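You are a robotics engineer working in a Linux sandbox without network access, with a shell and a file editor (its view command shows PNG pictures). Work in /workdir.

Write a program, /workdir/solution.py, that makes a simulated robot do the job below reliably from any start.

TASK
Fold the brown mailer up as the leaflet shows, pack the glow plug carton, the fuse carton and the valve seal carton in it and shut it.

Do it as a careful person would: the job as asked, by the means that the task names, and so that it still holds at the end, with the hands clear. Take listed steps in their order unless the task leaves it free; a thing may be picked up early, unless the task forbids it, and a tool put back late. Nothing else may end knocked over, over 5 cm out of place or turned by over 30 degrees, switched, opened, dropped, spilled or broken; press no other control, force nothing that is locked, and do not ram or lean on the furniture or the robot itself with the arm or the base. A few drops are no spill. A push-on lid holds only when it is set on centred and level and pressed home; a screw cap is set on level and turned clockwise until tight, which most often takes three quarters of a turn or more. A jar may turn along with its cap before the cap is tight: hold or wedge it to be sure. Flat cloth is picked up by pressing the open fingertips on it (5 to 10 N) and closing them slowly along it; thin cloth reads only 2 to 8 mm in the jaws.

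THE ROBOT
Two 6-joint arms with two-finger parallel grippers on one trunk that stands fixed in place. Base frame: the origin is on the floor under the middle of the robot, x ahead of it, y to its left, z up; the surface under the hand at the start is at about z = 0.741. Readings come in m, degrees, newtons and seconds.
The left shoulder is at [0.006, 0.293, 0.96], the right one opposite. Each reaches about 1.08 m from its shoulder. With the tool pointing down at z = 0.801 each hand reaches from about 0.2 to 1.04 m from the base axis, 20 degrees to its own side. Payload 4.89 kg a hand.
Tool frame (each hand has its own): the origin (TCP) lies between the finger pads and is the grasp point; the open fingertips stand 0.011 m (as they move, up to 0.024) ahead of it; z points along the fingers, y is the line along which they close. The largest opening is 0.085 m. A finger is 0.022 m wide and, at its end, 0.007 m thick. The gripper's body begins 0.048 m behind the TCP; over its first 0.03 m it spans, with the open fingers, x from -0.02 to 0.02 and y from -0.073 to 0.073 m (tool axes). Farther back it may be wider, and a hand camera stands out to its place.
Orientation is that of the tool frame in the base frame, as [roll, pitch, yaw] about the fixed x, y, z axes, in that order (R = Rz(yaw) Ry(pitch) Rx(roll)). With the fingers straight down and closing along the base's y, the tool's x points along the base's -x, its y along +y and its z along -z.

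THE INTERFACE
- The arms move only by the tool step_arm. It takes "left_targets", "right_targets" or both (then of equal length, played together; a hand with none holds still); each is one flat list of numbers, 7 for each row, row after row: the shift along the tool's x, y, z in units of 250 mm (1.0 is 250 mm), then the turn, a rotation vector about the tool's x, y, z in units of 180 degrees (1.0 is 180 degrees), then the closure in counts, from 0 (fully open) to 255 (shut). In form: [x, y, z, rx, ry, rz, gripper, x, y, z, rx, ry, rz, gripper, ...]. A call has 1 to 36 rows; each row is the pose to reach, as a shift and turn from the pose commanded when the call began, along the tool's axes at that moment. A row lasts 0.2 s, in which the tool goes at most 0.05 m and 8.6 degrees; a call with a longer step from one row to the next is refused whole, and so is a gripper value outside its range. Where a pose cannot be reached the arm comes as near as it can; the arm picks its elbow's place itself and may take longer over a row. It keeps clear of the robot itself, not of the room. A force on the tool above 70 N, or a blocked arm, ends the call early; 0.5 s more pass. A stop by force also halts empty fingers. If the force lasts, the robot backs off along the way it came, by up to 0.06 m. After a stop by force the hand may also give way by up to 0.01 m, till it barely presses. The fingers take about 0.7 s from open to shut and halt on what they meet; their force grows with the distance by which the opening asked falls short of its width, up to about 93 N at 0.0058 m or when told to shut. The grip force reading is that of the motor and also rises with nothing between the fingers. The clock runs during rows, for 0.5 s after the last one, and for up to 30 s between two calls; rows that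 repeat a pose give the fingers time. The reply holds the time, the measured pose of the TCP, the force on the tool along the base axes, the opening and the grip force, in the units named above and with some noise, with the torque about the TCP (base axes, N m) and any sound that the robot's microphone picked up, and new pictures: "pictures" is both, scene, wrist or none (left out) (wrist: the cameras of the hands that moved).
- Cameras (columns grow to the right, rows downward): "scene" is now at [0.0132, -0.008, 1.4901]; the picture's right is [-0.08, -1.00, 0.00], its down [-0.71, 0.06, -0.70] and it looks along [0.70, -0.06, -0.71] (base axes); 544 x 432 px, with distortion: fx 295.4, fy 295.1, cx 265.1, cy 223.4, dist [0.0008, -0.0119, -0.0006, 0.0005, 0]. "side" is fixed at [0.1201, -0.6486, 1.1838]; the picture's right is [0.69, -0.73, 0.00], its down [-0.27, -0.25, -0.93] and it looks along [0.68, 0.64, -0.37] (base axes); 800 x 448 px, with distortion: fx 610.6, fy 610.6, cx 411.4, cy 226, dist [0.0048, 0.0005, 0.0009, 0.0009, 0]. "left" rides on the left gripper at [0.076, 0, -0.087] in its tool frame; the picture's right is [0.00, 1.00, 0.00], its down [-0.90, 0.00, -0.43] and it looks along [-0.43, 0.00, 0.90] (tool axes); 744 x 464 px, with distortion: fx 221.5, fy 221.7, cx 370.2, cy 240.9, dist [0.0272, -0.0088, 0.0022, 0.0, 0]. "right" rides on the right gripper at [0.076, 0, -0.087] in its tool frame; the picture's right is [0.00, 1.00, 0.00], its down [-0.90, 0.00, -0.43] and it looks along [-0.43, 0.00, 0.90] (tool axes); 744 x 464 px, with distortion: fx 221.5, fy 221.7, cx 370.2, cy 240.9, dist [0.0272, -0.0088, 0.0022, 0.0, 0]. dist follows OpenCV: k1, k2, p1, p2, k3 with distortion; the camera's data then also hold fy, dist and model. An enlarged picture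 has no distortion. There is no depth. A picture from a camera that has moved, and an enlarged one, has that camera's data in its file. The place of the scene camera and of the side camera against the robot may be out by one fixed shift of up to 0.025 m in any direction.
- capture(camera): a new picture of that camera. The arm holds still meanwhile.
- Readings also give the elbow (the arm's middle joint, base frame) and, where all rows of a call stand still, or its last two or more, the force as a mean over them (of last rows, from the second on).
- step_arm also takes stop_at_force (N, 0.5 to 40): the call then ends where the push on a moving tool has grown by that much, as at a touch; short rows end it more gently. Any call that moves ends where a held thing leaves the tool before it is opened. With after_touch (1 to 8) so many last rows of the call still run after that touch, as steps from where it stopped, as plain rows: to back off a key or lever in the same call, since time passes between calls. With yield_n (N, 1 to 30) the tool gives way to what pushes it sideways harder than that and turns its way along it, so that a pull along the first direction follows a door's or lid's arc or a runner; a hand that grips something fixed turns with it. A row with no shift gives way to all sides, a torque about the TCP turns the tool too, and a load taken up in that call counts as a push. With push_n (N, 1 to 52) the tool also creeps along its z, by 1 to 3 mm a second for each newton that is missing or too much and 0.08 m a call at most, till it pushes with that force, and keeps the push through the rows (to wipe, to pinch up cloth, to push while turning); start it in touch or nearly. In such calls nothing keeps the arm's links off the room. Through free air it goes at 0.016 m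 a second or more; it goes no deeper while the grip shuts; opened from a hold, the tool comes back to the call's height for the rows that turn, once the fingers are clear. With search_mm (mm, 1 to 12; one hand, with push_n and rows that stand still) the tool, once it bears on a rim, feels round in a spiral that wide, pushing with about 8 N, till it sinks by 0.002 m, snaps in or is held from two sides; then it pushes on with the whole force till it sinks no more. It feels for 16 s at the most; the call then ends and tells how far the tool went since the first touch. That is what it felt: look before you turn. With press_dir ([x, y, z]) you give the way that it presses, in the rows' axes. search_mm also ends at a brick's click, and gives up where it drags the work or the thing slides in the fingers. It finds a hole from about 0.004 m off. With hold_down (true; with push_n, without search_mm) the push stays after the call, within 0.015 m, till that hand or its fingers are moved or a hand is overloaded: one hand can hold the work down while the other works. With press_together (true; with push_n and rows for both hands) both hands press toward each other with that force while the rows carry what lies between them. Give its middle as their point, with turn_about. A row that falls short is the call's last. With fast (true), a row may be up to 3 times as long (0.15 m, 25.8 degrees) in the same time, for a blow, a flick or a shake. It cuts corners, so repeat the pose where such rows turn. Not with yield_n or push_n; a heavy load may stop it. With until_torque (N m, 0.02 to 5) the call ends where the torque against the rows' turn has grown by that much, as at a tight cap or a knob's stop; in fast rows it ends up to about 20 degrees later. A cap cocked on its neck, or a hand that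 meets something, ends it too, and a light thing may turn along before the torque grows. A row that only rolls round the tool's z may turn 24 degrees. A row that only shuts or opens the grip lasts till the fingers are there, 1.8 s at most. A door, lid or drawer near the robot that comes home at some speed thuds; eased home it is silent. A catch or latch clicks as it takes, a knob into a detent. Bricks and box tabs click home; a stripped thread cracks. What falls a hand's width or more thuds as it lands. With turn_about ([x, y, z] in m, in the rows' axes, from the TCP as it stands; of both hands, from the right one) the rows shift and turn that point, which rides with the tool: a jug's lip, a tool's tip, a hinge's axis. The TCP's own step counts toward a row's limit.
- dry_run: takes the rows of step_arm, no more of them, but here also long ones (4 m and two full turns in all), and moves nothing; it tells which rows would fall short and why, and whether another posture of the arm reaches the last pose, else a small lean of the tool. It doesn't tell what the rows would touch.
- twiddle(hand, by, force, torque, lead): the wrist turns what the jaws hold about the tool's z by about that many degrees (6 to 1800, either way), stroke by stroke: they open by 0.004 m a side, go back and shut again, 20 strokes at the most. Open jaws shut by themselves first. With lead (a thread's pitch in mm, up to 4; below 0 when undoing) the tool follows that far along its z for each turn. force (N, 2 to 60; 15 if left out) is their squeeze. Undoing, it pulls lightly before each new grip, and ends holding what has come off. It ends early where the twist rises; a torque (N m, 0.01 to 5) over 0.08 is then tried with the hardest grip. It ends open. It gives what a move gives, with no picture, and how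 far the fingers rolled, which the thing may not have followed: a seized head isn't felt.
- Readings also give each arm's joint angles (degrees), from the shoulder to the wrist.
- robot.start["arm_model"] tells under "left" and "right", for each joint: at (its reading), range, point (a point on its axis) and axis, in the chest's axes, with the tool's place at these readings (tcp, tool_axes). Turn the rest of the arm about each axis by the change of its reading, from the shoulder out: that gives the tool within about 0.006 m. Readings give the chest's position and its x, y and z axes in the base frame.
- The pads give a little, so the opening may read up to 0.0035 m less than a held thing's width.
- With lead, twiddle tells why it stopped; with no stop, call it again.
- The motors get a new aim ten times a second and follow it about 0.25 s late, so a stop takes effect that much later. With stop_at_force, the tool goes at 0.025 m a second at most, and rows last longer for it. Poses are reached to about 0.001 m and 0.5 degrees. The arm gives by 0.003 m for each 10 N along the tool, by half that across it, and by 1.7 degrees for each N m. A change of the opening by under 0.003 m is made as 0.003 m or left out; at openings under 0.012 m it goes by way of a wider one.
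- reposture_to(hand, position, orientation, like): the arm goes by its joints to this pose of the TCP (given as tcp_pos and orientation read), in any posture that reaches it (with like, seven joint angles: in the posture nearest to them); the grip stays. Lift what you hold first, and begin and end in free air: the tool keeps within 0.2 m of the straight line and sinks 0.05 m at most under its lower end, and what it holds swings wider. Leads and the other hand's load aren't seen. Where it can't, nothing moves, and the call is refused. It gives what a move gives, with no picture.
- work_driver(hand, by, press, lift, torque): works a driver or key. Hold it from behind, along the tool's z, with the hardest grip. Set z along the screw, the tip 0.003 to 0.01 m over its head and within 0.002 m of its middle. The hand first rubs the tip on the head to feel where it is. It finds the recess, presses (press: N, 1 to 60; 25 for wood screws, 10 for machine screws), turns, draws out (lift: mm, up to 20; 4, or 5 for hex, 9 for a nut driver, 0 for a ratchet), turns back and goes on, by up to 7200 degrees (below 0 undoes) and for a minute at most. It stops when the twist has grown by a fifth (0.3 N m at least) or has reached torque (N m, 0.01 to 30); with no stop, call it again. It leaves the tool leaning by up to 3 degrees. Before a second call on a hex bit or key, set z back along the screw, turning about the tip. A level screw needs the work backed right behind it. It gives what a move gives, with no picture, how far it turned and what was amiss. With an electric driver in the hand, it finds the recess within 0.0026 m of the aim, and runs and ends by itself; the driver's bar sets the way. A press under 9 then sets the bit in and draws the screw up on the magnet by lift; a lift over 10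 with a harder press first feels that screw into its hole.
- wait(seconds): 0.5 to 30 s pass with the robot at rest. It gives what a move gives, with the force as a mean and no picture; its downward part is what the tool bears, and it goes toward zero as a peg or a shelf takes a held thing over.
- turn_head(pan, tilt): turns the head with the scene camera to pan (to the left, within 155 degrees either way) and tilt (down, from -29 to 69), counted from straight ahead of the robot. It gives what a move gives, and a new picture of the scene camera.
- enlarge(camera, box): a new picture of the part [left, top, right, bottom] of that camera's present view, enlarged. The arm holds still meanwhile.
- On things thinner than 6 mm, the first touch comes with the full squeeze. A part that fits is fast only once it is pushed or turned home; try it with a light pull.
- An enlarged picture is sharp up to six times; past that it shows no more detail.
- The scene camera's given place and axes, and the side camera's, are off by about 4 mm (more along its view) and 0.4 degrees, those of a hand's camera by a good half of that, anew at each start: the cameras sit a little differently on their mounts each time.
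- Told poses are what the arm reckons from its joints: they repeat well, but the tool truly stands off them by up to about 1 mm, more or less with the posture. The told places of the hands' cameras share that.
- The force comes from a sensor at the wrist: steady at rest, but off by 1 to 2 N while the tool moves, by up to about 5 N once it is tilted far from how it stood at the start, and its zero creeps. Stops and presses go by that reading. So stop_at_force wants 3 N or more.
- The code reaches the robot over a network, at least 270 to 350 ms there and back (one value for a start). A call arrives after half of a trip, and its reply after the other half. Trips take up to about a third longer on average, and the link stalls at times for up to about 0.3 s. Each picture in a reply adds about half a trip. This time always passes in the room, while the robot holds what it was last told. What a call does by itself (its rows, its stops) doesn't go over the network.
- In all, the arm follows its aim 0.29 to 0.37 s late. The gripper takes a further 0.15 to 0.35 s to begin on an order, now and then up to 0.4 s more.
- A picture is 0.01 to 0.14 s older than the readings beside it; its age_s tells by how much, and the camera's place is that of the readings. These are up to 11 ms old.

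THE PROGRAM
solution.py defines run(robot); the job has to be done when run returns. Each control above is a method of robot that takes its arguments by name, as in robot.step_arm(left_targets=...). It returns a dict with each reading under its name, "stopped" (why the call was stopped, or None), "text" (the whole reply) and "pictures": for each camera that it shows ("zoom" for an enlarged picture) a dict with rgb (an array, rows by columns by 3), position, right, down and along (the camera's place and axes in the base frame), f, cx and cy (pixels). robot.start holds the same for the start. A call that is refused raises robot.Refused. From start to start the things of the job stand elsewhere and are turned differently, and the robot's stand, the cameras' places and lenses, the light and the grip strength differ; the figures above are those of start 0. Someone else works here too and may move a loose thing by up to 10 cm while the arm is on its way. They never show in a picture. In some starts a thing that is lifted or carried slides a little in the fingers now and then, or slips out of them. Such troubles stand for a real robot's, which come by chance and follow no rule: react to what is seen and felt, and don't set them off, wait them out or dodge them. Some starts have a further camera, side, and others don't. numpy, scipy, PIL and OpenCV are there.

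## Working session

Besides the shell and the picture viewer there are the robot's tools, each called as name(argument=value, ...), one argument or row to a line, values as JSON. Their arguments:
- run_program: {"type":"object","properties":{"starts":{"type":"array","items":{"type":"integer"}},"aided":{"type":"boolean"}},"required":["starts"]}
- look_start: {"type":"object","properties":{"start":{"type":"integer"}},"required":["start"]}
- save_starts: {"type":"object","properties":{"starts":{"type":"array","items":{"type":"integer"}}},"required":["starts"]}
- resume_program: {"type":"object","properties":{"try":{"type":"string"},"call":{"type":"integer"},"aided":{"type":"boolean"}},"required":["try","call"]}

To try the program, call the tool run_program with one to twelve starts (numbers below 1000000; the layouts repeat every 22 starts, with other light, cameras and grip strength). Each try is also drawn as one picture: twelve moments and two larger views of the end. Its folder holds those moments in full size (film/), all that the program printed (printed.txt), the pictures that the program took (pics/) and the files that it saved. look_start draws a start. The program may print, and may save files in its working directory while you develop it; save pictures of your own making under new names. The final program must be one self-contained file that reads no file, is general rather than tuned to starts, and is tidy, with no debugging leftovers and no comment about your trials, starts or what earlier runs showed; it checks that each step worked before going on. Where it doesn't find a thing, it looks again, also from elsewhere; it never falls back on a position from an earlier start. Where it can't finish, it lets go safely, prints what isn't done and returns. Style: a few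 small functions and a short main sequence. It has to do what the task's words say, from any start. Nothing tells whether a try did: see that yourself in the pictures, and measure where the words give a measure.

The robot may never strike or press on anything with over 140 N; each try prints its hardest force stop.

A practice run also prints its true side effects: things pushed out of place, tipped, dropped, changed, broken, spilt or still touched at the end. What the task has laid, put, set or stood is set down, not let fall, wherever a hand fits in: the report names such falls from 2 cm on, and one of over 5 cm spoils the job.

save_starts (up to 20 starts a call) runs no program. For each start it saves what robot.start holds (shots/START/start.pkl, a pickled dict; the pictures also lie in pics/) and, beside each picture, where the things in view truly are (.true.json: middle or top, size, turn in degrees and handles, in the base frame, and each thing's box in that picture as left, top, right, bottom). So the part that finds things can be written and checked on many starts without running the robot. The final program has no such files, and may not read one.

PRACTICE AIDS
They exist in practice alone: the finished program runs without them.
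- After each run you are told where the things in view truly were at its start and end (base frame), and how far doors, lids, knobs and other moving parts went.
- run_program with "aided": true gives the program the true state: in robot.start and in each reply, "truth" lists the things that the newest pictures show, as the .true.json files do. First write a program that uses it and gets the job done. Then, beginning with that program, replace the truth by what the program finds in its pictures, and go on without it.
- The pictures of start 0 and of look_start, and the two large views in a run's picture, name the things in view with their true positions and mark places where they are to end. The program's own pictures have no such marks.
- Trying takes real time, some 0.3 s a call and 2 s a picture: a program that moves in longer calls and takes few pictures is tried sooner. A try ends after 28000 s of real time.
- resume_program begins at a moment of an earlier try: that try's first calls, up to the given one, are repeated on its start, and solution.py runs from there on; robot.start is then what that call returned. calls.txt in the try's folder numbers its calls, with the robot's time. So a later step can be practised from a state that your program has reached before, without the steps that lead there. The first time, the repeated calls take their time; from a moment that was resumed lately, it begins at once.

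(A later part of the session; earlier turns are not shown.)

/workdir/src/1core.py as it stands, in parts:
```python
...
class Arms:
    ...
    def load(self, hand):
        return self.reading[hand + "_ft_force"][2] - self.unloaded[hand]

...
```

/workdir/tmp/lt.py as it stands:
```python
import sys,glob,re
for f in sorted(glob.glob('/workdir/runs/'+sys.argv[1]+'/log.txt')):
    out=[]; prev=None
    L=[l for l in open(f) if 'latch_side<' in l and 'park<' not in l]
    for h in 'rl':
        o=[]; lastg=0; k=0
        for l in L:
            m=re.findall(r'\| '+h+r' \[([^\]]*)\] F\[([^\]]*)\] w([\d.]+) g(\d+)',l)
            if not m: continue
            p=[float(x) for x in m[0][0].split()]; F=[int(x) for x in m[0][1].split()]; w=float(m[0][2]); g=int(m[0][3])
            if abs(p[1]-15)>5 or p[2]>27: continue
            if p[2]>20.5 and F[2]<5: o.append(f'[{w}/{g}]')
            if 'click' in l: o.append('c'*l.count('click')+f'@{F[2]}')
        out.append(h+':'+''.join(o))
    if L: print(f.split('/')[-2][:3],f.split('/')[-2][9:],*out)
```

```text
truly, parts that move: brown mailer right inner wall turns from 90 (shut) to 0 (open) degrees: 0 at the start, 0 to 110.3 on the way, 87.3 at the end; brown mailer right wall top turns from 90 (shut) to 0 (open) degrees: -0 at the start, -0 to 94.1 on the way, 92.1 at the end; brown mailer right outer wall turns from 90 (shut) to 0 (open) degrees: -0 at the start, -0 to 90.3 on the way, 89.6 at the end; brown mailer right front ear turns from 90 (shut) to 0 (open) degrees: -0 at the start, -0 to 154.4 on the way, 89.5 at the end; brown mailer tuck flap turns from 90 (shut) to 0 (open) degrees: -0 at the start, -0.5 to 112.2 on the way, 88.3 at the end; brown mailer right back ear turns from 90 (shut) to 0 (open) degrees: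 0 at the start, -23.2 to 150.2 on the way, 89.5 at the end; brown mailer lid turns from 90 (shut) to 0 (open) degrees: -0 at the start, -21.5 to 91.4 on the way, 91.3 at the end; brown mailer left lid wing turns from 90 (shut) to 0 (open) degrees: 0 at the start, -0.3 to 169 on the way, 98.8 at the end
shut 501 [2.  1.9 0.6] tf=83

start 176: the program ran to its end; ended at 878 s after 423 calls; force stops 0; side effects: none; picture: runs/076_start176/film.png
truly, at the start (base frame, m): brown mailer middle [0.791, -0.131, 0.742], turned -135.0 degrees; glow plug carton middle [0.711, 0.307, 0.749], turned 31.0 degrees; brown mailer inside top [0.793, -0.134, 0.744], turned -135.0 degrees; fuse carton middle [0.719, -0.392, 0.748], turned -118.0 degrees; valve seal carton middle [0.875, -0.433, 0.749], turned -66.0 degrees; brown mailer right inner wall middle [0.644, -0.279, 0.742], turned to 0.0 degrees (shut 90.0, open 0.0); brown mailer right wall top middle [0.67, -0.252, 0.742], turned to 0.0 degrees (shut 90.0, open 0.0); brown mailer right outer wall middle [0.697, -0.225, 0.742], turned to -0.0 degrees (shut 90.0, open 0.0); brown mailer right front ear middle [0.642, -0.153, 0.742], turned to -0.0 degrees (shut 90.0, open 0.0); brown mailer right back ear middle [0.769, -0.28, 0.742], turned to 0.0 degrees (shut 90.0, open 0.0); brown mailer front wall middle [0.726, -0.067, 0.742], turned to 0.0 degrees (shut 90.0, open 0.0); brown mailer left front ear middle [0.812, 0.017, 0.742], turned to -0.0 degrees (shut 90.0, open 0.0); brown mailer right lid wing middle [0.839, -0.338, 0.742], turned to 0.0 degrees (shut 90.0, open 0.0)
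truly, at the end (base frame, m): brown mailer middle [0.688, 0.164, 0.742], turned -90.0 degrees; glow plug carton middle [0.676, 0.162, 0.768], turned -89.0 degrees; brown mailer inside top [0.692, 0.164, 0.744], turned -90.0 degrees; fuse carton middle [0.692, 0.124, 0.751], turned 179.0 degrees; valve seal carton middle [0.69, 0.201, 0.752], turned -1.0 degrees; brown mailer left wall top middle [0.688, 0.259, 0.811], turned to 92.4 degrees (shut 90.0, open 0.0); brown mailer right wall top middle [0.688, 0.069, 0.811], turned to 90.6 degrees (shut 90.0, open 0.0); brown mailer left front ear middle [0.656, 0.259, 0.775], turned to 89.5 degrees (shut 90.0, open 0.0); brown mailer left outer wall middle [0.688, 0.262, 0.777], turned to 89.6 degrees (shut 90.0, open 0.0); brown mailer right front ear middle [0.656, 0.069, 0.775], turned to 89.5 degrees (shut 90.0, open 0.0); brown mailer right outer wall middle [0.688, 0.065, 0.777], turned to 89.6 degrees (shut 90.0, open 0.0); brown mailer left inner wall middle [0.688, 0.255, 0.777], turned to 87.0 degrees (shut 90.0, open 0.0); brown mailer left lid wing middle [0.689, 0.247, 0.783], turned to 97.4 degrees (shut 90.0, open 0.0); brown mailer right inner wall middle [0.688, 0.072, 0.777], turned to 88.8 degrees (shut 90.0, open 0.0); brown mailer right lid wing middle [0.689, 0.08, 0.784], turned to 98.4 degrees (shut 90.0, open 0.0); brown mailer left back ear middle [0.719, 0.259, 0.775], turned to 89.5 degrees (shut 90.0, open 0.0)
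truly, parts that move: brown mailer right inner wall turns from 90 (shut) to 0 (open) degrees: 0 at the start, 0 to 109 on the way, 88.8 at the end; brown mailer right wall top turns from 90 (shut) to 0 (open) degrees: 0 at the start, 0 to 94.3 on the way, 90.6 at the end; brown mailer right outer wall turns from 90 (shut) to 0 (open) degrees: -0 at the start, -0 to 90.1 on the way, 89.6 at the end; brown mailer right front ear turns from 90 (shut) to 0 (open) degrees: -0 at the start, -0 to 149.6 on the way, 89.5 at the end; brown mailer right back ear turns from 90 (shut) to 0 (open) degrees: 0 at the start, -21.7 to 153 on the way, 89.5 at the end; brown mailer front wall turns from 90 (shut) to 0 (open) degrees: 0 at the start, -3.9 to 132.4 on the way, 89.5 at the end; brown mailer left front ear turns from 90 (shut) to 0 (open) degrees: -0 at the start, -0 to 151.5 on the way, 89.5 at the end; brown mailer right lid wing turns from 90 (shut) to 0 (open) degrees: 0 at the start, 0 to 167.6 on the way, 98.4 at the end
shut 423 [1.3 2.6 0.7] tf=83

start 177: the program ran to its end; ended at 908 s after 441 calls; force stops 0; side effects: none; picture: runs/076_start177/film.png
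truly, at the start (base frame, m): brown mailer middle [0.742, 0.064, 0.751], turned -54.0 degrees; glow plug carton middle [0.809, 0.407, 0.758], turned 148.0 degrees; brown mailer inside top [0.745, 0.066, 0.753], turned -54.0 degrees; fuse carton middle [0.878, -0.226, 0.758], turned -38.0 degrees; valve seal carton middle [0.935, -0.333, 0.758], turned -141.0 degrees; brown mailer left inner wall middle [0.62, 0.232, 0.751], turned to 0.0 degrees (shut 90.0, open 0.0); brown mailer left wall top middle [0.642, 0.202, 0.751], turned to 0.0 degrees (shut 90.0, open 0.0); brown mailer left front ear middle [0.599, 0.109, 0.751], turned to -0.0 degrees (shut 90.0, open 0.0); brown mailer left outer wall middle [0.664, 0.172, 0.751], turned to -0.0 degrees (shut 90.0, open 0.0); brown mailer left back ear middle [0.744, 0.214, 0.751], turned to 0.0 degrees (shut 90.0, open 0.0); brown mailer front wall middle [0.668, 0.011, 0.751], turned to 0.0 degrees (shut 90.0, open 0.0); brown mailer back wall middle [0.816, 0.117, 0.751], turned to -0.0 degrees (shut 90.0, open 0.0); brown mailer left lid wing middle [0.822, 0.261, 0.751], turned to 0.0 degrees (shut 90.0, open 0.0); brown mailer right front ear middle [0.739, -0.086, 0.751], turned to -0.0 degrees (shut 90.0, open 0.0); brown mailer lid middle [0.888, 0.17, 0.751], turned to -0.0 degrees (shut 90.0, open 0.0); brown mailer right outer wall middle [0.82, -0.044, 0.751], turned to -0.0 degrees (shut 90.0, open 0.0)
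truly, at the end (base frame, m): brown mailer middle [0.707, 0.172, 0.751], turned -90.0 degrees; glow plug carton middle [0.695, 0.172, 0.778], turned 90.0 degrees; brown mailer inside top [0.711, 0.172, 0.753], turned -90.0 degrees; fuse carton middle [0.709, 0.134, 0.761], turned 0.0 degrees; valve seal carton middle [0.71, 0.209, 0.761], turned 180.0 degrees; brown mailer left wall top middle [0.707, 0.267, 0.82], turned to 92.2 degrees (shut 90.0, open 0.0); brown mailer right wall top middle [0.708, 0.076, 0.82], turned to 90.6 degrees (shut 90.0, open 0.0); brown mailer left front ear middle [0.675, 0.266, 0.785], turned to 89.5 degrees (shut 90.0, open 0.0); brown mailer left outer wall middle [0.707, 0.27, 0.786], turned to 89.6 degrees (shut 90.0, open 0.0); brown mailer right front ear middle [0.676, 0.076, 0.785], turned to 89.5 degrees (shut 90.0, open 0.0); brown mailer right outer wall middle [0.708, 0.073, 0.786], turned to 89.6 degrees (shut 90.0, open 0.0); brown mailer left inner wall middle [0.707, 0.263, 0.786], turned to 87.2 degrees (shut 90.0, open 0.0); brown mailer left lid wing middle [0.708, 0.255, 0.793], turned to 98.2 degrees (shut 90.0, open 0.0); brown mailer right inner wall middle [0.708, 0.08, 0.786], turned to 88.8 degrees (shut 90.0, open 0.0); brown mailer right lid wing middle [0.709, 0.088, 0.792], turned to 97.8 degrees (shut 90.0, open 0.0); brown mailer left back ear middle [0.737, 0.267, 0.784], turned to 89.5 degrees (shut 90.0, open 0.0)
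truly, parts that move: brown mailer left inner wall turns from 90 (shut) to 0 (open) degrees: 0 at the start, 0 to 108.5 on the way, 87.2 at the end; brown mailer left wall top turns from 90 (shut) to 0 (open) degrees: 0 at the start, 0 to 94.5 on the way, 92.2 at the end; brown mailer left front ear turns from 90 (shut) to 0 (open) degrees: -0 at the start, -0 to 149.8 on the way, 89.5 at the end; brown mailer left outer wall turns from 90 (shut) to 0 (open) degrees: -0 at the start, -0 to 90.3 on the way, 89.6 at the end; brown mailer left back ear turns from 90 (shut) to 0 (open) degrees: 0 at the start, -19.3 to 151.5 on the way, 89.5 at the end; brown mailer front wall turns from 90 (shut) to 0 (open) degrees: 0 at the start, -3.8 to 132.5 on the way, 89.4 at the end; brown mailer back wall turns from 90 (shut) to 0 (open) degrees: -0 at the start, -0.7 to 144 on the way, 91 at the end; brown mailer left lid wing turns from 90 (shut) to 0 (open) degrees: 0 at the start, -0.1 to 167.7 on the way, 98.2 at the end
shut 441 [1.7 2.3 0.5]

start 178: the program ran to its end; ended at 901 s after 434 calls; force stops 0; side effects: none; picture: runs/076_start178/film.png
truly, at the start (base frame, m): brown mailer middle [0.785, -0.014, 0.749], turned -53.0 degrees; glow plug carton middle [0.769, 0.443, 0.756], turned 103.0 degrees; brown mailer inside top [0.789, -0.011, 0.75], turned -53.0 degrees; fuse carton middle [0.67, -0.374, 0.756], turned 179.0 degrees; valve seal carton middle [0.859, -0.407, 0.756], turned 96.0 degrees; brown mailer left inner wall middle [0.661, 0.154, 0.749], turned to 0.0 degrees (shut 90.0, open 0.0); brown mailer left wall top middle [0.684, 0.124, 0.749], turned to 0.0 degrees (shut 90.0, open 0.0); brown mailer left outer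 wall middle [0.706, 0.093, 0.749], turned to -0.0 degrees (shut 90.0, open 0.0); brown mailer left front ear middle [0.642, 0.029, 0.749], turned to -0.0 degrees (shut 90.0, open 0.0); brown mailer left back ear middle [0.786, 0.136, 0.749], turned to 0.0 degrees (shut 90.0, open 0.0); brown mailer right front ear middle [0.785, -0.164, 0.749], turned to -0.0 degrees (shut 90.0, open 0.0); brown mailer left lid wing middle [0.863, 0.184, 0.749], turned to 0.0 degrees (shut 90.0, open 0.0); brown mailer front wall middle [0.712, -0.068, 0.749], turned to 0.0 degrees (shut 90.0, open 0.0); brown mailer back wall middle [0.859, 0.041, 0.749], turned to -0.0 degrees (shut 90.0, open 0.0); brown mailer right outer wall middle [0.865, -0.121, 0.749], turned to -0.0 degrees (shut 90.0, open 0.0); brown mailer right wall top middle [0.887, -0.151, 0.749], turned to 0.0 degrees (shut 90.0, open 0.0)
truly, at the end (base frame, m): brown mailer middle [0.717, 0.165, 0.749], turned -90.0 degrees; glow plug carton middle [0.703, 0.165, 0.776], turned 90.0 degrees; brown mailer inside top [0.721, 0.165, 0.75], turned -90.0 degrees; fuse carton middle [0.718, 0.127, 0.759], turned 179.0 degrees; valve seal carton middle [0.72, 0.201, 0.759], turned 179.0 degrees; brown mailer left wall top middle [0.717, 0.261, 0.818], turned to 92.4 degrees (shut 90.0, open 0.0); brown mailer right wall top middle [0.716, 0.07, 0.818], turned to 91.1 degrees (shut 90.0, open 0.0); brown mailer left front ear middle [0.686, 0.261, 0.782], turned to 89.5 degrees (shut 90.0, open 0.0); brown mailer left outer wall middle [0.717, 0.264, 0.784], turned to 89.6 degrees (shut 90.0, open 0.0); brown mailer right front ear middle [0.685, 0.07, 0.782], turned to 89.5 degrees (shut 90.0, open 0.0); brown mailer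 right outer wall middle [0.716, 0.067, 0.784], turned to 89.6 degrees (shut 90.0, open 0.0); brown mailer left inner wall middle [0.717, 0.257, 0.784], turned to 87.0 degrees (shut 90.0, open 0.0); brown mailer left lid wing middle [0.719, 0.249, 0.79], turned to 97.6 degrees (shut 90.0, open 0.0); brown mailer right inner wall middle [0.716, 0.074, 0.784], turned to 88.3 degrees (shut 90.0, open 0.0); brown mailer right lid wing middle [0.718, 0.082, 0.79], turned to 98.7 degrees (shut 90.0, open 0.0); brown mailer left back ear middle [0.748, 0.26, 0.782], turned to 89.5 degrees (shut 90.0, open 0.0)
truly, parts that move: brown mailer left inner wall turns from 90 (shut) to 0 (open) degrees: 0 at the start, 0 to 104.7 on the way, 87 at the end; brown mailer left wall top turns from 90 (shut) to 0 (open) degrees: 0 at the start, 0 to 94.4 on the way, 92.4 at the end; brown mailer left outer wall turns from 90 (shut) to 0 (open) degrees: -0 at the start, -0 to 91.1 on the way, 89.6 at the end; brown mailer left front ear turns from 90 (shut) to 0 (open) degrees: -0 at the start, -0 to 151 on the way, 89.5 at the end; brown mailer left back ear turns from 90 (shut) to 0 (open) degrees: 0 at the start, -22.3 to 152.5 on the way, 89.5 at the end; brown mailer right front ear turns from 90 (shut) to 0 (open) degrees: -0 at the start, -0 to 150.3 on the way, 89.5 at the end; brown mailer left lid wing turns from 90 (shut) to 0 (open) degrees: 0 at the start, -0.8 to 167.2 on the way, 97.6 at the end; brown mailer front wall turns from 90 (shut) to 0 (open) degrees: 0 at the start, -3.7 to 131.5 on the way, 89.4 at the end
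shut 434 [1.6 2.1 0.7]

start 179: the program ran to its end; ended at 857 s after 425 calls; force stops 0; side effects: none; picture: runs/076_start179/film.png
truly, at the start (base frame, m): brown mailer middle [0.756, -0.029, 0.733], turned -133.0 degrees; glow plug carton middle [0.747, 0.321, 0.74], turned -24.0 degrees; brown mailer inside top [0.759, -0.032, 0.735], turned -133.0 degrees; fuse carton middle [0.719, -0.311, 0.74], turned -131.0 degrees; valve seal carton middle [0.881, -0.372, 0.74], turned 164.0 degrees; brown mailer left front ear middle [0.771, 0.12, 0.733], turned to -0.0 degrees (shut 90.0, open 0.0); brown mailer front wall middle [0.689, 0.032, 0.733], turned to 0.0 degrees (shut 90.0, open 0.0); brown mailer right inner wall middle [0.615, -0.182, 0.733], turned to 0.0 degrees (shut 90.0, open 0.0); brown mailer right wall top middle [0.64, -0.155, 0.733], turned to 0.0 degrees (shut 90.0, open 0.0); brown mailer right back ear middle [0.74, -0.178, 0.733], turned to 0.0 degrees (shut 90.0, open 0.0); brown mailer right outer wall middle [0.665, -0.127, 0.733], turned to -0.0 degrees (shut 90.0, open 0.0); brown mailer left outer wall middle [0.846, 0.069, 0.733], turned to -0.0 degrees (shut 90.0, open 0.0); brown mailer right lid wing middle [0.812, -0.234, 0.733], turned to 0.0 degrees (shut 90.0, open 0.0); brown mailer left wall top middle [0.871, 0.096, 0.733], turned to 0.0 degrees (shut 90.0, open 0.0); brown mailer left inner wall middle [0.897, 0.124, 0.733], turned to 0.0 degrees (shut 90.0, open 0.0); brown mailer right front ear middle [0.608, -0.057, 0.733], turned to -0.0 degrees (shut 90.0, open 0.0)
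truly, at the end (base frame, m): brown mailer middle [0.703, 0.162, 0.733], turned -90.0 degrees; glow plug carton middle [0.69, 0.162, 0.759], turned -90.0 degrees; brown mailer inside top [0.707, 0.162, 0.735], turned -90.0 degrees; fuse carton middle [0.707, 0.121, 0.743], turned 180.0 degrees; valve seal carton middle [0.707, 0.196, 0.743], turned 179.0 degrees; brown mailer left wall top middle [0.703, 0.257, 0.802], turned to 92.5 degrees (shut 90.0, open 0.0); brown mailer right wall top middle [0.703, 0.066, 0.802], turned to 92.2 degrees (shut 90.0, open 0.0); brown mailer left front ear middle [0.672, 0.257, 0.767], turned to 89.5 degrees (shut 90.0, open 0.0); brown mailer left outer wall middle [0.703, 0.26, 0.768], turned to 89.6 degrees (shut 90.0, open 0.0); brown mailer right front ear middle [0.672, 0.066, 0.767], turned to 89.5 degrees (shut 90.0, open 0.0); brown mailer right outer wall middle [0.703, 0.063, 0.768], turned to 89.6 degrees (shut 90.0, open 0.0); brown mailer left inner wall middle [0.703, 0.253, 0.768], turned to 86.9 degrees (shut 90.0, open 0.0); brown mailer left lid wing middle [0.705, 0.245, 0.775], turned to 97.4 degrees (shut 90.0, open 0.0); brown mailer right inner wall middle [0.703, 0.07, 0.768], turned to 87.2 degrees (shut 90.0, open 0.0); brown mailer right lid wing middle [0.705, 0.078, 0.775], turned to 98.4 degrees (shut 90.0, open 0.0); brown mailer left back ear middle [0.734, 0.257, 0.766], turned to 89.5 degrees (shut 90.0, open 0.0)
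truly, parts that move: brown mailer left front ear turns from 90 (shut) to 0 (open) degrees: -0 at the start, -0 to 150.5 on the way, 89.5 at the end; brown mailer front wall turns from 90 (shut) to 0 (open) degrees: 0 at the start, -3.9 to 133.4 on the way, 89.4 at the end; brown mailer right inner wall turns from 90 (shut) to 0 (open) degrees: 0 at the start, 0 to 109.7 on the way, 87.2 at the end; brown mailer right wall top turns from 90 (shut) to 0 (open) degrees: 0 at the start, 0 to 94.4 on the way, 92.2 at the end; brown mailer right back ear turns from 90 (shut) to 0 (open) degrees: 0 at the start, -23.1 to 152.1 on the way, 89.5 at the end; brown mailer right outer wall turns from 90 (shut) to 0 (open) degrees: -0 at the start, -0 to 90.3 on the way, 89.6 at the end; brown mailer left outer wall turns from 90 (shut) to 0 (open) degrees: -0 at the start, -0 to 90.2 on the way, 89.6 at the end; brown mailer right lid wing turns from 90 (shut) to 0 (open) degrees: 0 at the start, 0 to 168 on the way, 98.4 at the end
shut 425 [1.9 1.5 0.9]

start 180: the program ran to its end; ended at 901 s after 431 calls; force stops 0; side effects: none; picture: runs/076_start180/film.png
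truly, at the start (base frame, m): brown mailer middle [0.765, 0.031, 0.751], turned -93.0 degrees; glow plug carton middle [0.708, 0.433, 0.758], turned 84.0 degrees; brown mailer inside top [0.769, 0.031, 0.753], turned -93.0 degrees; fuse carton middle [0.626, -0.299, 0.757], turned -164.0 degrees; valve seal carton middle [0.644, -0.181, 0.759], turned 166.0 degrees; brown mailer right front ear middle [0.669, -0.084, 0.751], turned to -0.0 degrees (shut 90.0, open 0.0); brown mailer left inner wall middle [0.777, 0.239, 0.751], turned to 0.0 degrees (shut 90.0, open 0.0); brown mailer right inner wall middle [0.753, -0.176, 0.751], turned to 0.0 degrees (shut 90.0, open 0.0); brown mailer right wall top middle [0.755, -0.139, 0.751], turned to 0.0 degrees (shut 90.0, open 0.0); brown mailer left wall top middle [0.775, 0.202, 0.751], turned to 0.0 degrees (shut 90.0, open 0.0); brown mailer right outer wall middle [0.758, -0.101, 0.751], turned to -0.0 degrees (shut 90.0, open 0.0); brown mailer left front ear middle [0.682, 0.156, 0.751], turned to -0.0 degrees (shut 90.0, open 0.0); brown mailer left outer wall middle [0.772, 0.164, 0.751], turned to -0.0 degrees (shut 90.0, open 0.0); brown mailer front wall middle [0.674, 0.036, 0.751], turned to 0.0 degrees (shut 90.0, open 0.0); brown mailer left back ear middle [0.861, 0.146, 0.751], turned to 0.0 degrees (shut 90.0, open 0.0); brown mailer right back ear middle [0.848, -0.094, 0.751], turned to 0.0 degrees (shut 90.0, open 0.0)
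truly, at the end (base frame, m): brown mailer middle [0.669, 0.169, 0.751], turned -90.0 degrees; glow plug carton middle [0.651, 0.169, 0.779], turned -89.0 degrees; brown mailer inside top [0.673, 0.169, 0.753], turned -90.0 degrees; fuse carton middle [0.668, 0.133, 0.76], turned -180.0 degrees; valve seal carton middle [0.67, 0.204, 0.762], turned 180.0 degrees; brown mailer left wall top middle [0.668, 0.264, 0.82], turned to 93.0 degrees (shut 90.0, open 0.0); brown mailer right wall top middle [0.669, 0.074, 0.82], turned to 90.1 degrees (shut 90.0, open 0.0); brown mailer left front ear middle [0.637, 0.264, 0.785], turned to 89.5 degrees (shut 90.0, open 0.0); brown mailer left outer wall middle [0.668, 0.267, 0.786], turned to 89.6 degrees (shut 90.0, open 0.0); brown mailer right front ear middle [0.638, 0.073, 0.785], turned to 89.5 degrees (shut 90.0, open 0.0); brown mailer right outer wall middle [0.669, 0.07, 0.786], turned to 89.6 degrees (shut 90.0, open 0.0); brown mailer left inner wall middle [0.668, 0.26, 0.786], turned to 86.4 degrees (shut 90.0, open 0.0); brown mailer left lid wing middle [0.67, 0.253, 0.793], turned to 96.4 degrees (shut 90.0, open 0.0); brown mailer right inner wall middle [0.669, 0.077, 0.786], turned to 89.3 degrees (shut 90.0, open 0.0); brown mailer right lid wing middle [0.671, 0.086, 0.793], turned to 99.7 degrees (shut 90.0, open 0.0); brown mailer left back ear middle [0.699, 0.264, 0.784], turned to 89.5 degrees (shut 90.0, open 0.0)
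truly, parts that move: brown mailer right front ear turns from 90 (shut) to 0 (open) degrees: -0 at the start, -0 to 151.9 on the way, 89.5 at the end; brown mailer left inner wall turns from 90 (shut) to 0 (open) degrees: 0 at the start, 0 to 108.6 on the way, 86.4 at the end; brown mailer right inner wall turns from 90 (shut) to 0 (open) degrees: 0 at the start, 0 to 110.2 on the way, 89.3 at the end; brown mailer right wall top turns from 90 (shut) to 0 (open) degrees: 0 at the start, 0 to 94.2 on the way, 90.1 at the end; brown mailer left wall top turns from 90 (shut) to 0 (open) degrees: 0 at the start, 0 to 94.4 on the way, 93 at the end; brown mailer right outer wall turns from 90 (shut) to 0 (open) degrees: -0 at the start, -0 to 90.4 on the way, 89.6 at the end; brown mailer left front ear turns from 90 (shut) to 0 (open) degrees: -0 at the start, -0 to 151.7 on the way, 89.5 at the end; brown mailer left outer wall turns from 90 (shut) to 0 (open) degrees: -0 at the start, -0 to 90.3 on the way, 89.6 at the end
shut 431 [1.7 1.2 0.5]

start 181: the program ran to its end; ended at 1001 s after 472 calls; force stops 0; side effects: none; picture: runs/076_start181/film.png
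truly, at the start (base frame, m): brown mailer middle [0.739, -0.081, 0.741], turned -77.0 degrees; glow plug carton middle [0.787, 0.293, 0.749], turned -56.0 degrees; brown mailer inside top [0.743, -0.08, 0.743], turned -77.0 degrees; fuse carton middle [0.971, -0.281, 0.749], turned 74.0 degrees; valve seal carton middle [0.954, -0.471, 0.749], turned -58.0 degrees; brown mailer right inner wall middle [0.785, -0.284, 0.741], turned to 0.0 degrees (shut 90.0, open 0.0); brown mailer left inner wall middle [0.692, 0.122, 0.741], turned to 0.0 degrees (shut 90.0, open 0.0); brown mailer right front ear middle [0.678, -0.218, 0.741], turned to -0.0 degrees (shut 90.0, open 0.0); brown mailer right wall top middle [0.777, -0.248, 0.741], turned to 0.0 degrees (shut 90.0, open 0.0); brown mailer left wall top middle [0.701, 0.085, 0.741], turned to 0.0 degrees (shut 90.0, open 0.0); brown mailer left front ear middle [0.625, 0.016, 0.741], turned to -0.0 degrees (shut 90.0, open 0.0); brown mailer left outer wall middle [0.709, 0.049, 0.741], turned to -0.0 degrees (shut 90.0, open 0.0); brown mailer right outer wall middle [0.768, -0.211, 0.741], turned to -0.0 degrees (shut 90.0, open 0.0); brown mailer left back ear middle [0.799, 0.056, 0.741], turned to 0.0 degrees (shut 90.0, open 0.0); brown mailer front wall middle [0.65, -0.101, 0.741], turned to 0.0 degrees (shut 90.0, open 0.0); brown mailer right back ear middle [0.853, -0.178, 0.741], turned to 0.0 degrees (shut 90.0, open 0.0)
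truly, at the end (base frame, m): brown mailer middle [0.701, 0.17, 0.741], turned -90.0 degrees; glow plug carton middle [0.687, 0.17, 0.769], turned -90.0 degrees; brown mailer inside top [0.705, 0.17, 0.743], turned -90.0 degrees; fuse carton middle [0.702, 0.132, 0.752], turned 0.0 degrees; valve seal carton middle [0.704, 0.208, 0.752], turned 0.0 degrees; brown mailer left wall top middle [0.7, 0.265, 0.81], turned to 92.5 degrees (shut 90.0, open 0.0); brown mailer right wall top middle [0.701, 0.075, 0.81], turned to 91.1 degrees (shut 90.0, open 0.0); brown mailer left front ear middle [0.668, 0.265, 0.775], turned to 89.5 degrees (shut 90.0, open 0.0); brown mailer left outer wall middle [0.7, 0.268, 0.776], turned to 89.6 degrees (shut 90.0, open 0.0); brown mailer right front ear middle [0.669, 0.074, 0.775], turned to 89.5 degrees (shut 90.0, open 0.0); brown mailer right outer wall middle [0.701, 0.071, 0.776], turned to 89.6 degrees (shut 90.0, open 0.0); brown mailer left inner wall middle [0.7, 0.261, 0.776], turned to 86.9 degrees (shut 90.0, open 0.0); brown mailer left lid wing middle [0.702, 0.253, 0.783], turned to 97.8 degrees (shut 90.0, open 0.0); brown mailer right inner wall middle [0.701, 0.078, 0.776], turned to 88.3 degrees (shut 90.0, open 0.0); brown mailer right lid wing middle [0.703, 0.086, 0.783], turned to 98.1 degrees (shut 90.0, open 0.0); brown mailer left back ear middle [0.731, 0.265, 0.774], turned to 89.5 degrees (shut 90.0, open 0.0)
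truly, parts that move: brown mailer right inner wall turns from 90 (shut) to 0 (open) degrees: 0 at the start, 0 to 109.4 on the way, 88.3 at the end; brown mailer left inner wall turns from 90 (shut) to 0 (open) degrees: 0 at the start, 0 to 108.8 on the way, 86.9 at the end; brown mailer right front ear turns from 90 (shut) to 0 (open) degrees: -0 at the start, -0 to 149.6 on the way, 89.5 at the end; brown mailer right wall top turns from 90 (shut) to 0 (open) degrees: 0 at the start, 0 to 94.6 on the way, 91.1 at the end; brown mailer left wall top turns from 90 (shut) to 0 (open) degrees: 0 at the start, 0 to 94.7 on the way, 92.5 at the end; brown mailer left front ear turns from 90 (shut) to 0 (open) degrees: -0 at the start, -0 to 150.3 on the way, 89.5 at the end; brown mailer left outer wall turns from 90 (shut) to 0 (open) degrees: -0 at the start, -0 to 90.3 on the way, 89.6 at the end; brown mailer right outer wall turns from 90 (shut) to 0 (open) degrees: -0 at the start, -0 to 90.3 on the way, 89.6 at the end
shut 472 [1.4 1.4 0.4] tf=84

start 182: the program ran to its end; ended at 948 s after 448 calls; force stops 0; side effects: none; picture: runs/076_start182/film.png
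truly, at the start (base frame, m): brown mailer middle [0.735, 0.075, 0.734], turned -86.0 degrees; glow plug carton middle [0.943, 0.32, 0.741], turned -5.0 degrees; brown mailer inside top [0.739, 0.076, 0.735], turned -86.0 degrees; fuse carton middle [0.864, -0.173, 0.741], turned 132.0 degrees; valve seal carton middle [0.694, -0.278, 0.741], turned 106.0 degrees; brown mailer left front ear middle [0.637, 0.189, 0.734], turned to -0.0 degrees (shut 90.0, open 0.0); brown mailer left outer wall middle [0.726, 0.208, 0.734], turned to -0.0 degrees (shut 90.0, open 0.0); brown mailer left wall top middle [0.723, 0.246, 0.734], turned to 0.0 degrees (shut 90.0, open 0.0); brown mailer front wall middle [0.644, 0.069, 0.734], turned to 0.0 degrees (shut 90.0, open 0.0); brown mailer left inner wall middle [0.721, 0.283, 0.734], turned to 0.0 degrees (shut 90.0, open 0.0); brown mailer right front ear middle [0.653, -0.05, 0.734], turned to -0.0 degrees (shut 90.0, open 0.0); brown mailer left back ear middle [0.816, 0.201, 0.734], turned to 0.0 degrees (shut 90.0, open 0.0); brown mailer right inner wall middle [0.749, -0.132, 0.734], turned to 0.0 degrees (shut 90.0, open 0.0); brown mailer right wall top middle [0.746, -0.095, 0.734], turned to 0.0 degrees (shut 90.0, open 0.0); brown mailer back wall middle [0.826, 0.082, 0.734], turned to -0.0 degrees (shut 90.0, open 0.0); brown mailer right outer wall middle [0.744, -0.057, 0.734], turned to -0.0 degrees (shut 90.0, open 0.0)
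truly, at the end (base frame, m): brown mailer middle [0.681, 0.172, 0.734], turned -90.0 degrees; glow plug carton middle [0.667, 0.172, 0.76], turned -91.0 degrees; brown mailer inside top [0.685, 0.172, 0.735], turned -90.0 degrees; fuse carton middle [0.684, 0.132, 0.744], turned 179.0 degrees; valve seal carton middle [0.685, 0.207, 0.744], turned 179.0 degrees; brown mailer left wall top middle [0.681, 0.267, 0.803], turned to 92.6 degrees (shut 90.0, open 0.0); brown mailer right wall top middle [0.681, 0.076, 0.803], turned to 91.8 degrees (shut 90.0, open 0.0); brown mailer left front ear middle [0.65, 0.267, 0.767], turned to 89.5 degrees (shut 90.0, open 0.0); brown mailer left outer wall middle [0.681, 0.27, 0.769], turned to 89.6 degrees (shut 90.0, open 0.0); brown mailer right front ear middle [0.649, 0.077, 0.767], turned to 89.5 degrees (shut 90.0, open 0.0); brown mailer right outer wall middle [0.681, 0.073, 0.769], turned to 89.6 degrees (shut 90.0, open 0.0); brown mailer left inner wall middle [0.681, 0.263, 0.769], turned to 86.8 degrees (shut 90.0, open 0.0); brown mailer left lid wing middle [0.683, 0.255, 0.775], turned to 97.9 degrees (shut 90.0, open 0.0); brown mailer right inner wall middle [0.681, 0.08, 0.769], turned to 87.6 degrees (shut 90.0, open 0.0); brown mailer right lid wing middle [0.682, 0.088, 0.775], turned to 98.4 degrees (shut 90.0, open 0.0); brown mailer left back ear middle [0.712, 0.267, 0.766], turned to 89.5 degrees (shut 90.0, open 0.0)
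truly, parts that move: brown mailer left front ear turns from 90 (shut) to 0 (open) degrees: -0 at the start, -0 to 151.3 on the way, 89.5 at the end; brown mailer left outer wall turns from 90 (shut) to 0 (open) degrees: -0 at the start, -0 to 90.3 on the way, 89.6 at the end; brown mailer left wall top turns from 90 (shut) to 0 (open) degrees: 0 at the start, 0 to 94.8 on the way, 92.6 at the end; brown mailer front wall turns from 90 (shut) to 0 (open) degrees: 0 at the start, -3.5 to 132.5 on the way, 89.3 at the end; brown mailer left inner wall turns from 90 (shut) to 0 (open) degrees: 0 at the start, 0 to 108 on the way, 86.8 at the end; brown mailer right front ear turns from 90 (shut) to 0 (open) degrees: -0 at the start, -0 to 151.6 on the way, 89.5 at the end; brown mailer left back ear turns from 90 (shut) to 0 (open) degrees: 0 at the start, -21.3 to 151.2 on the way, 89.5 at the end; brown mailer right inner wall turns from 90 (shut) to 0 (open) degrees: 0 at the start, 0 to 108.5 on the way, 87.6 at the end
shut 448 [1.4 1.1 0.8]
```

```bash
cd /workdir && cp -r src old/src_076 && ls tmp/*leaf* pics/* 2>/dev/null | head; ls runs | head -5; ls runs/00[1-3]*/pics | grep zoom | head; python3 tmp/lt.py '07[36]*'; grep -h "crease_side<" runs/076*/log.txt | grep -oE "\[ *-?1[45][0-9]\.[0-9 ]+ +-4[0-9]\.[0-9 ]+ +-4[0-9].[0-9 ]*\] F\[[^]]*\]" | sed 's/.*F//' | tr '\n' ' '
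```

```text
003_start4
004_start4
005_start4
006_start4
007_start4
001_zoom.png
003_zoom.png
004_zoom.png
073 165 r:[20.7/46][18.4/55][9.2/55][11.3/7][9.2/40][9.7/4]cc@17 l:cc@12
073 169 r:[9.2/44][9.6/2]cc@9 l:[15.2/0]cc@9
073 171 r:[9.3/57][9.6/4]cc@11 l:[9.3/92][9.6/5]cc@11
073 172 r:[18.4/22][18.0/22][10.1/23][10.4/2]cc@5 l:[9.4/22][9.7/1]cc@9
073 173 r:[9.2/79][10.1/1]cc@8 l:[9.2/30][9.5/5]cc@7
073 174 r:[9.6/2]cc@7 l:[9.6/0]cc@8
073 175 r:cc@6 l:[9.9/2]cc@5
076 168 r:[9.1/25][9.6/3]cc@6 l:[9.1/49][9.9/1]cc@6
076 170 r:[9.2/64][9.6/1]cc@12 l:[9.2/34][10.4/1]cc@8
076 176 r:[9.1/25][9.5/2]cc@5 l:[9.1/29][9.5/3]cc@7
076 177 r:[9.2/14][10.0/2]cc@9 l:[9.6/3]cc@8
076 178 r:[9.4/40][10.5/0]cc@8 l:[9.4/38][9.7/2]cc@7
076 179 r:[9.2/59][10.0/0]cc@10 l:[9.2/81][9.5/1]cc@5
076 180 r:[9.2/38][10.0/1]cc@8 l:[9.2/18][9.6/2]cc@10
076 181 r:[9.1/25][9.5/2]cc@9 l:[9.5/2]cc@10
076 182 r:[9.2/42][10.4/1]cc@5 l:[9.6/2]cc@11
076 188 r:[9.2/18][9.5/2]cc@7 l:[9.2/50][10.5/1]cc@8
[-1  0 -2] [ 0 -1 -1] [0 0 1] [ 1 -3  2] [1 1 2] [-1  2 -2] [ 2 -1  1] [ 2 -2  2] [-1  2  0] [1 0 1] [-6 -2 -1] [1 0 0] [-2  1  5] [ 1  1 -1] [0 0 0] [1 0 0] [-1  0  1] [ 1 -1  1] [-1  0  1] [-1 -2 -1] 
```

View /workdir/runs/003_start4/pics/001_zoom.png

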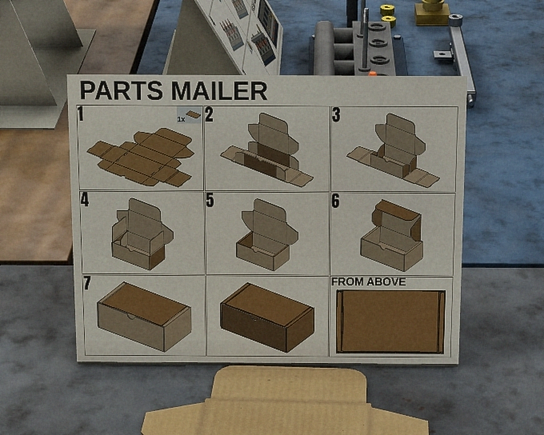

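View /workdir/runs/076_start182/film.png

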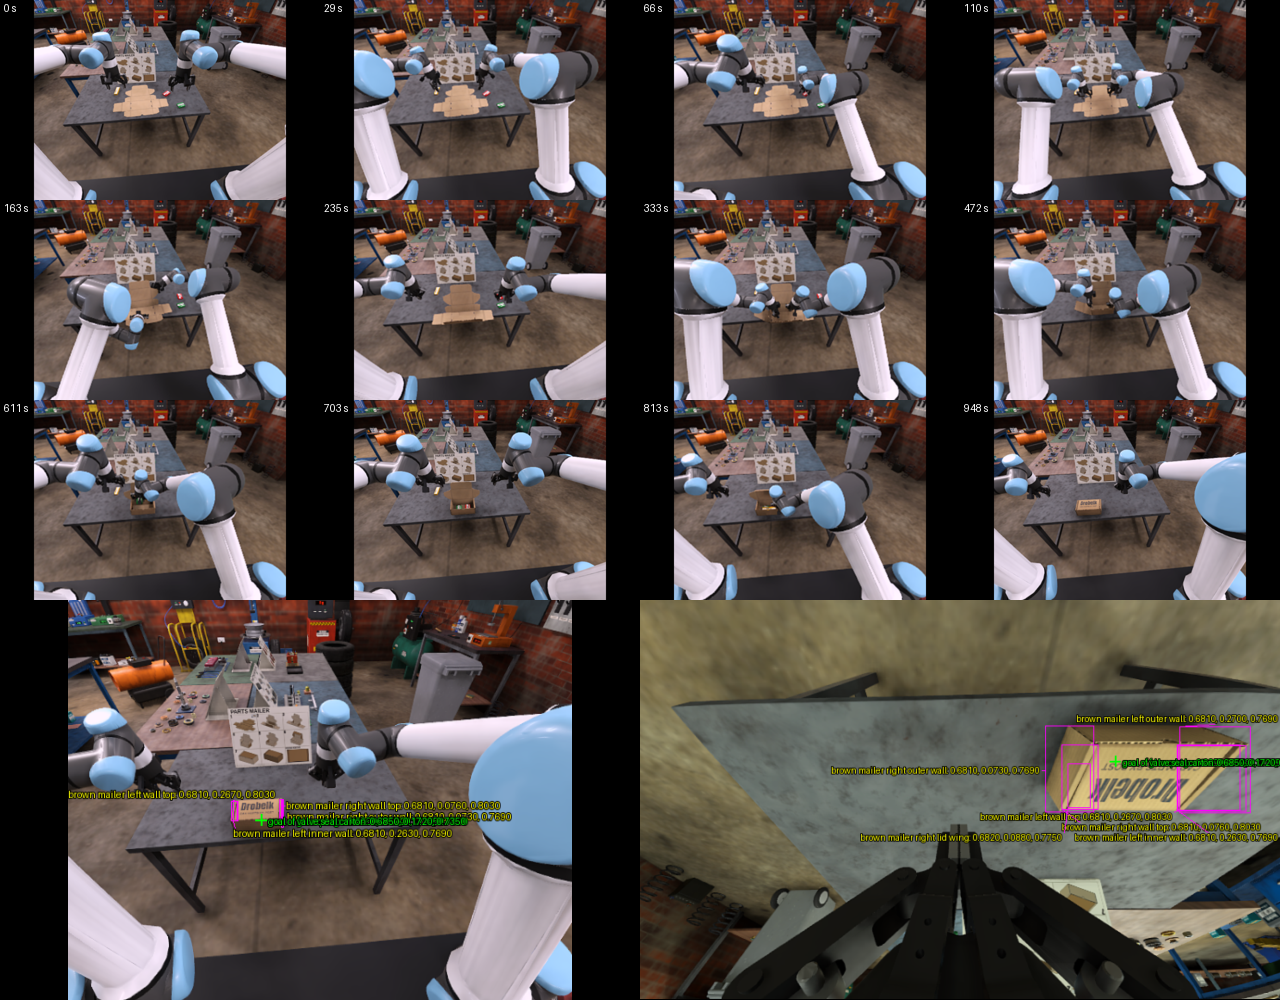

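```bash
cd /workdir && python3 - <<'EOF'
import json,glob,numpy as np
seen={}
for f in sorted(glob.glob('shots/*/**/*scene*.true.json',recursive=True)):
    T=json.load(open(f)); T=T if isinstance(T,list) else T.get('things',T)
    for t in T:
        if 'carton' in t['name'] or t['name'] in('brown mailer','brown mailer inside'):
            if t['name'] not in seen and 'inside' in t['name']: print(t)
            seen.setdefault(t['name'],[]).append(t['size'])
for n,s in seen.items(): print(n,len(s),np.min(s,0),np.max(s,0))
EOF
```

```text
{'name': 'brown mailer inside', 'top': [0.793, -0.134, 0.744], 'size': [0.152, 0.086], 'yaw': -135.0}
brown mailer 28 [0.196 0.113 0.003] [0.196 0.113 0.003]
glow plug carton 28 [0.098 0.028 0.017] [0.114 0.032 0.019]
brown mailer inside 28 [0.152 0.086] [0.152 0.086]
fuse carton 28 [0.065 0.042 0.015] [0.076 0.049 0.017]
valve seal carton 28 [0.057 0.046 0.016] [0.067 0.054 0.018]
```

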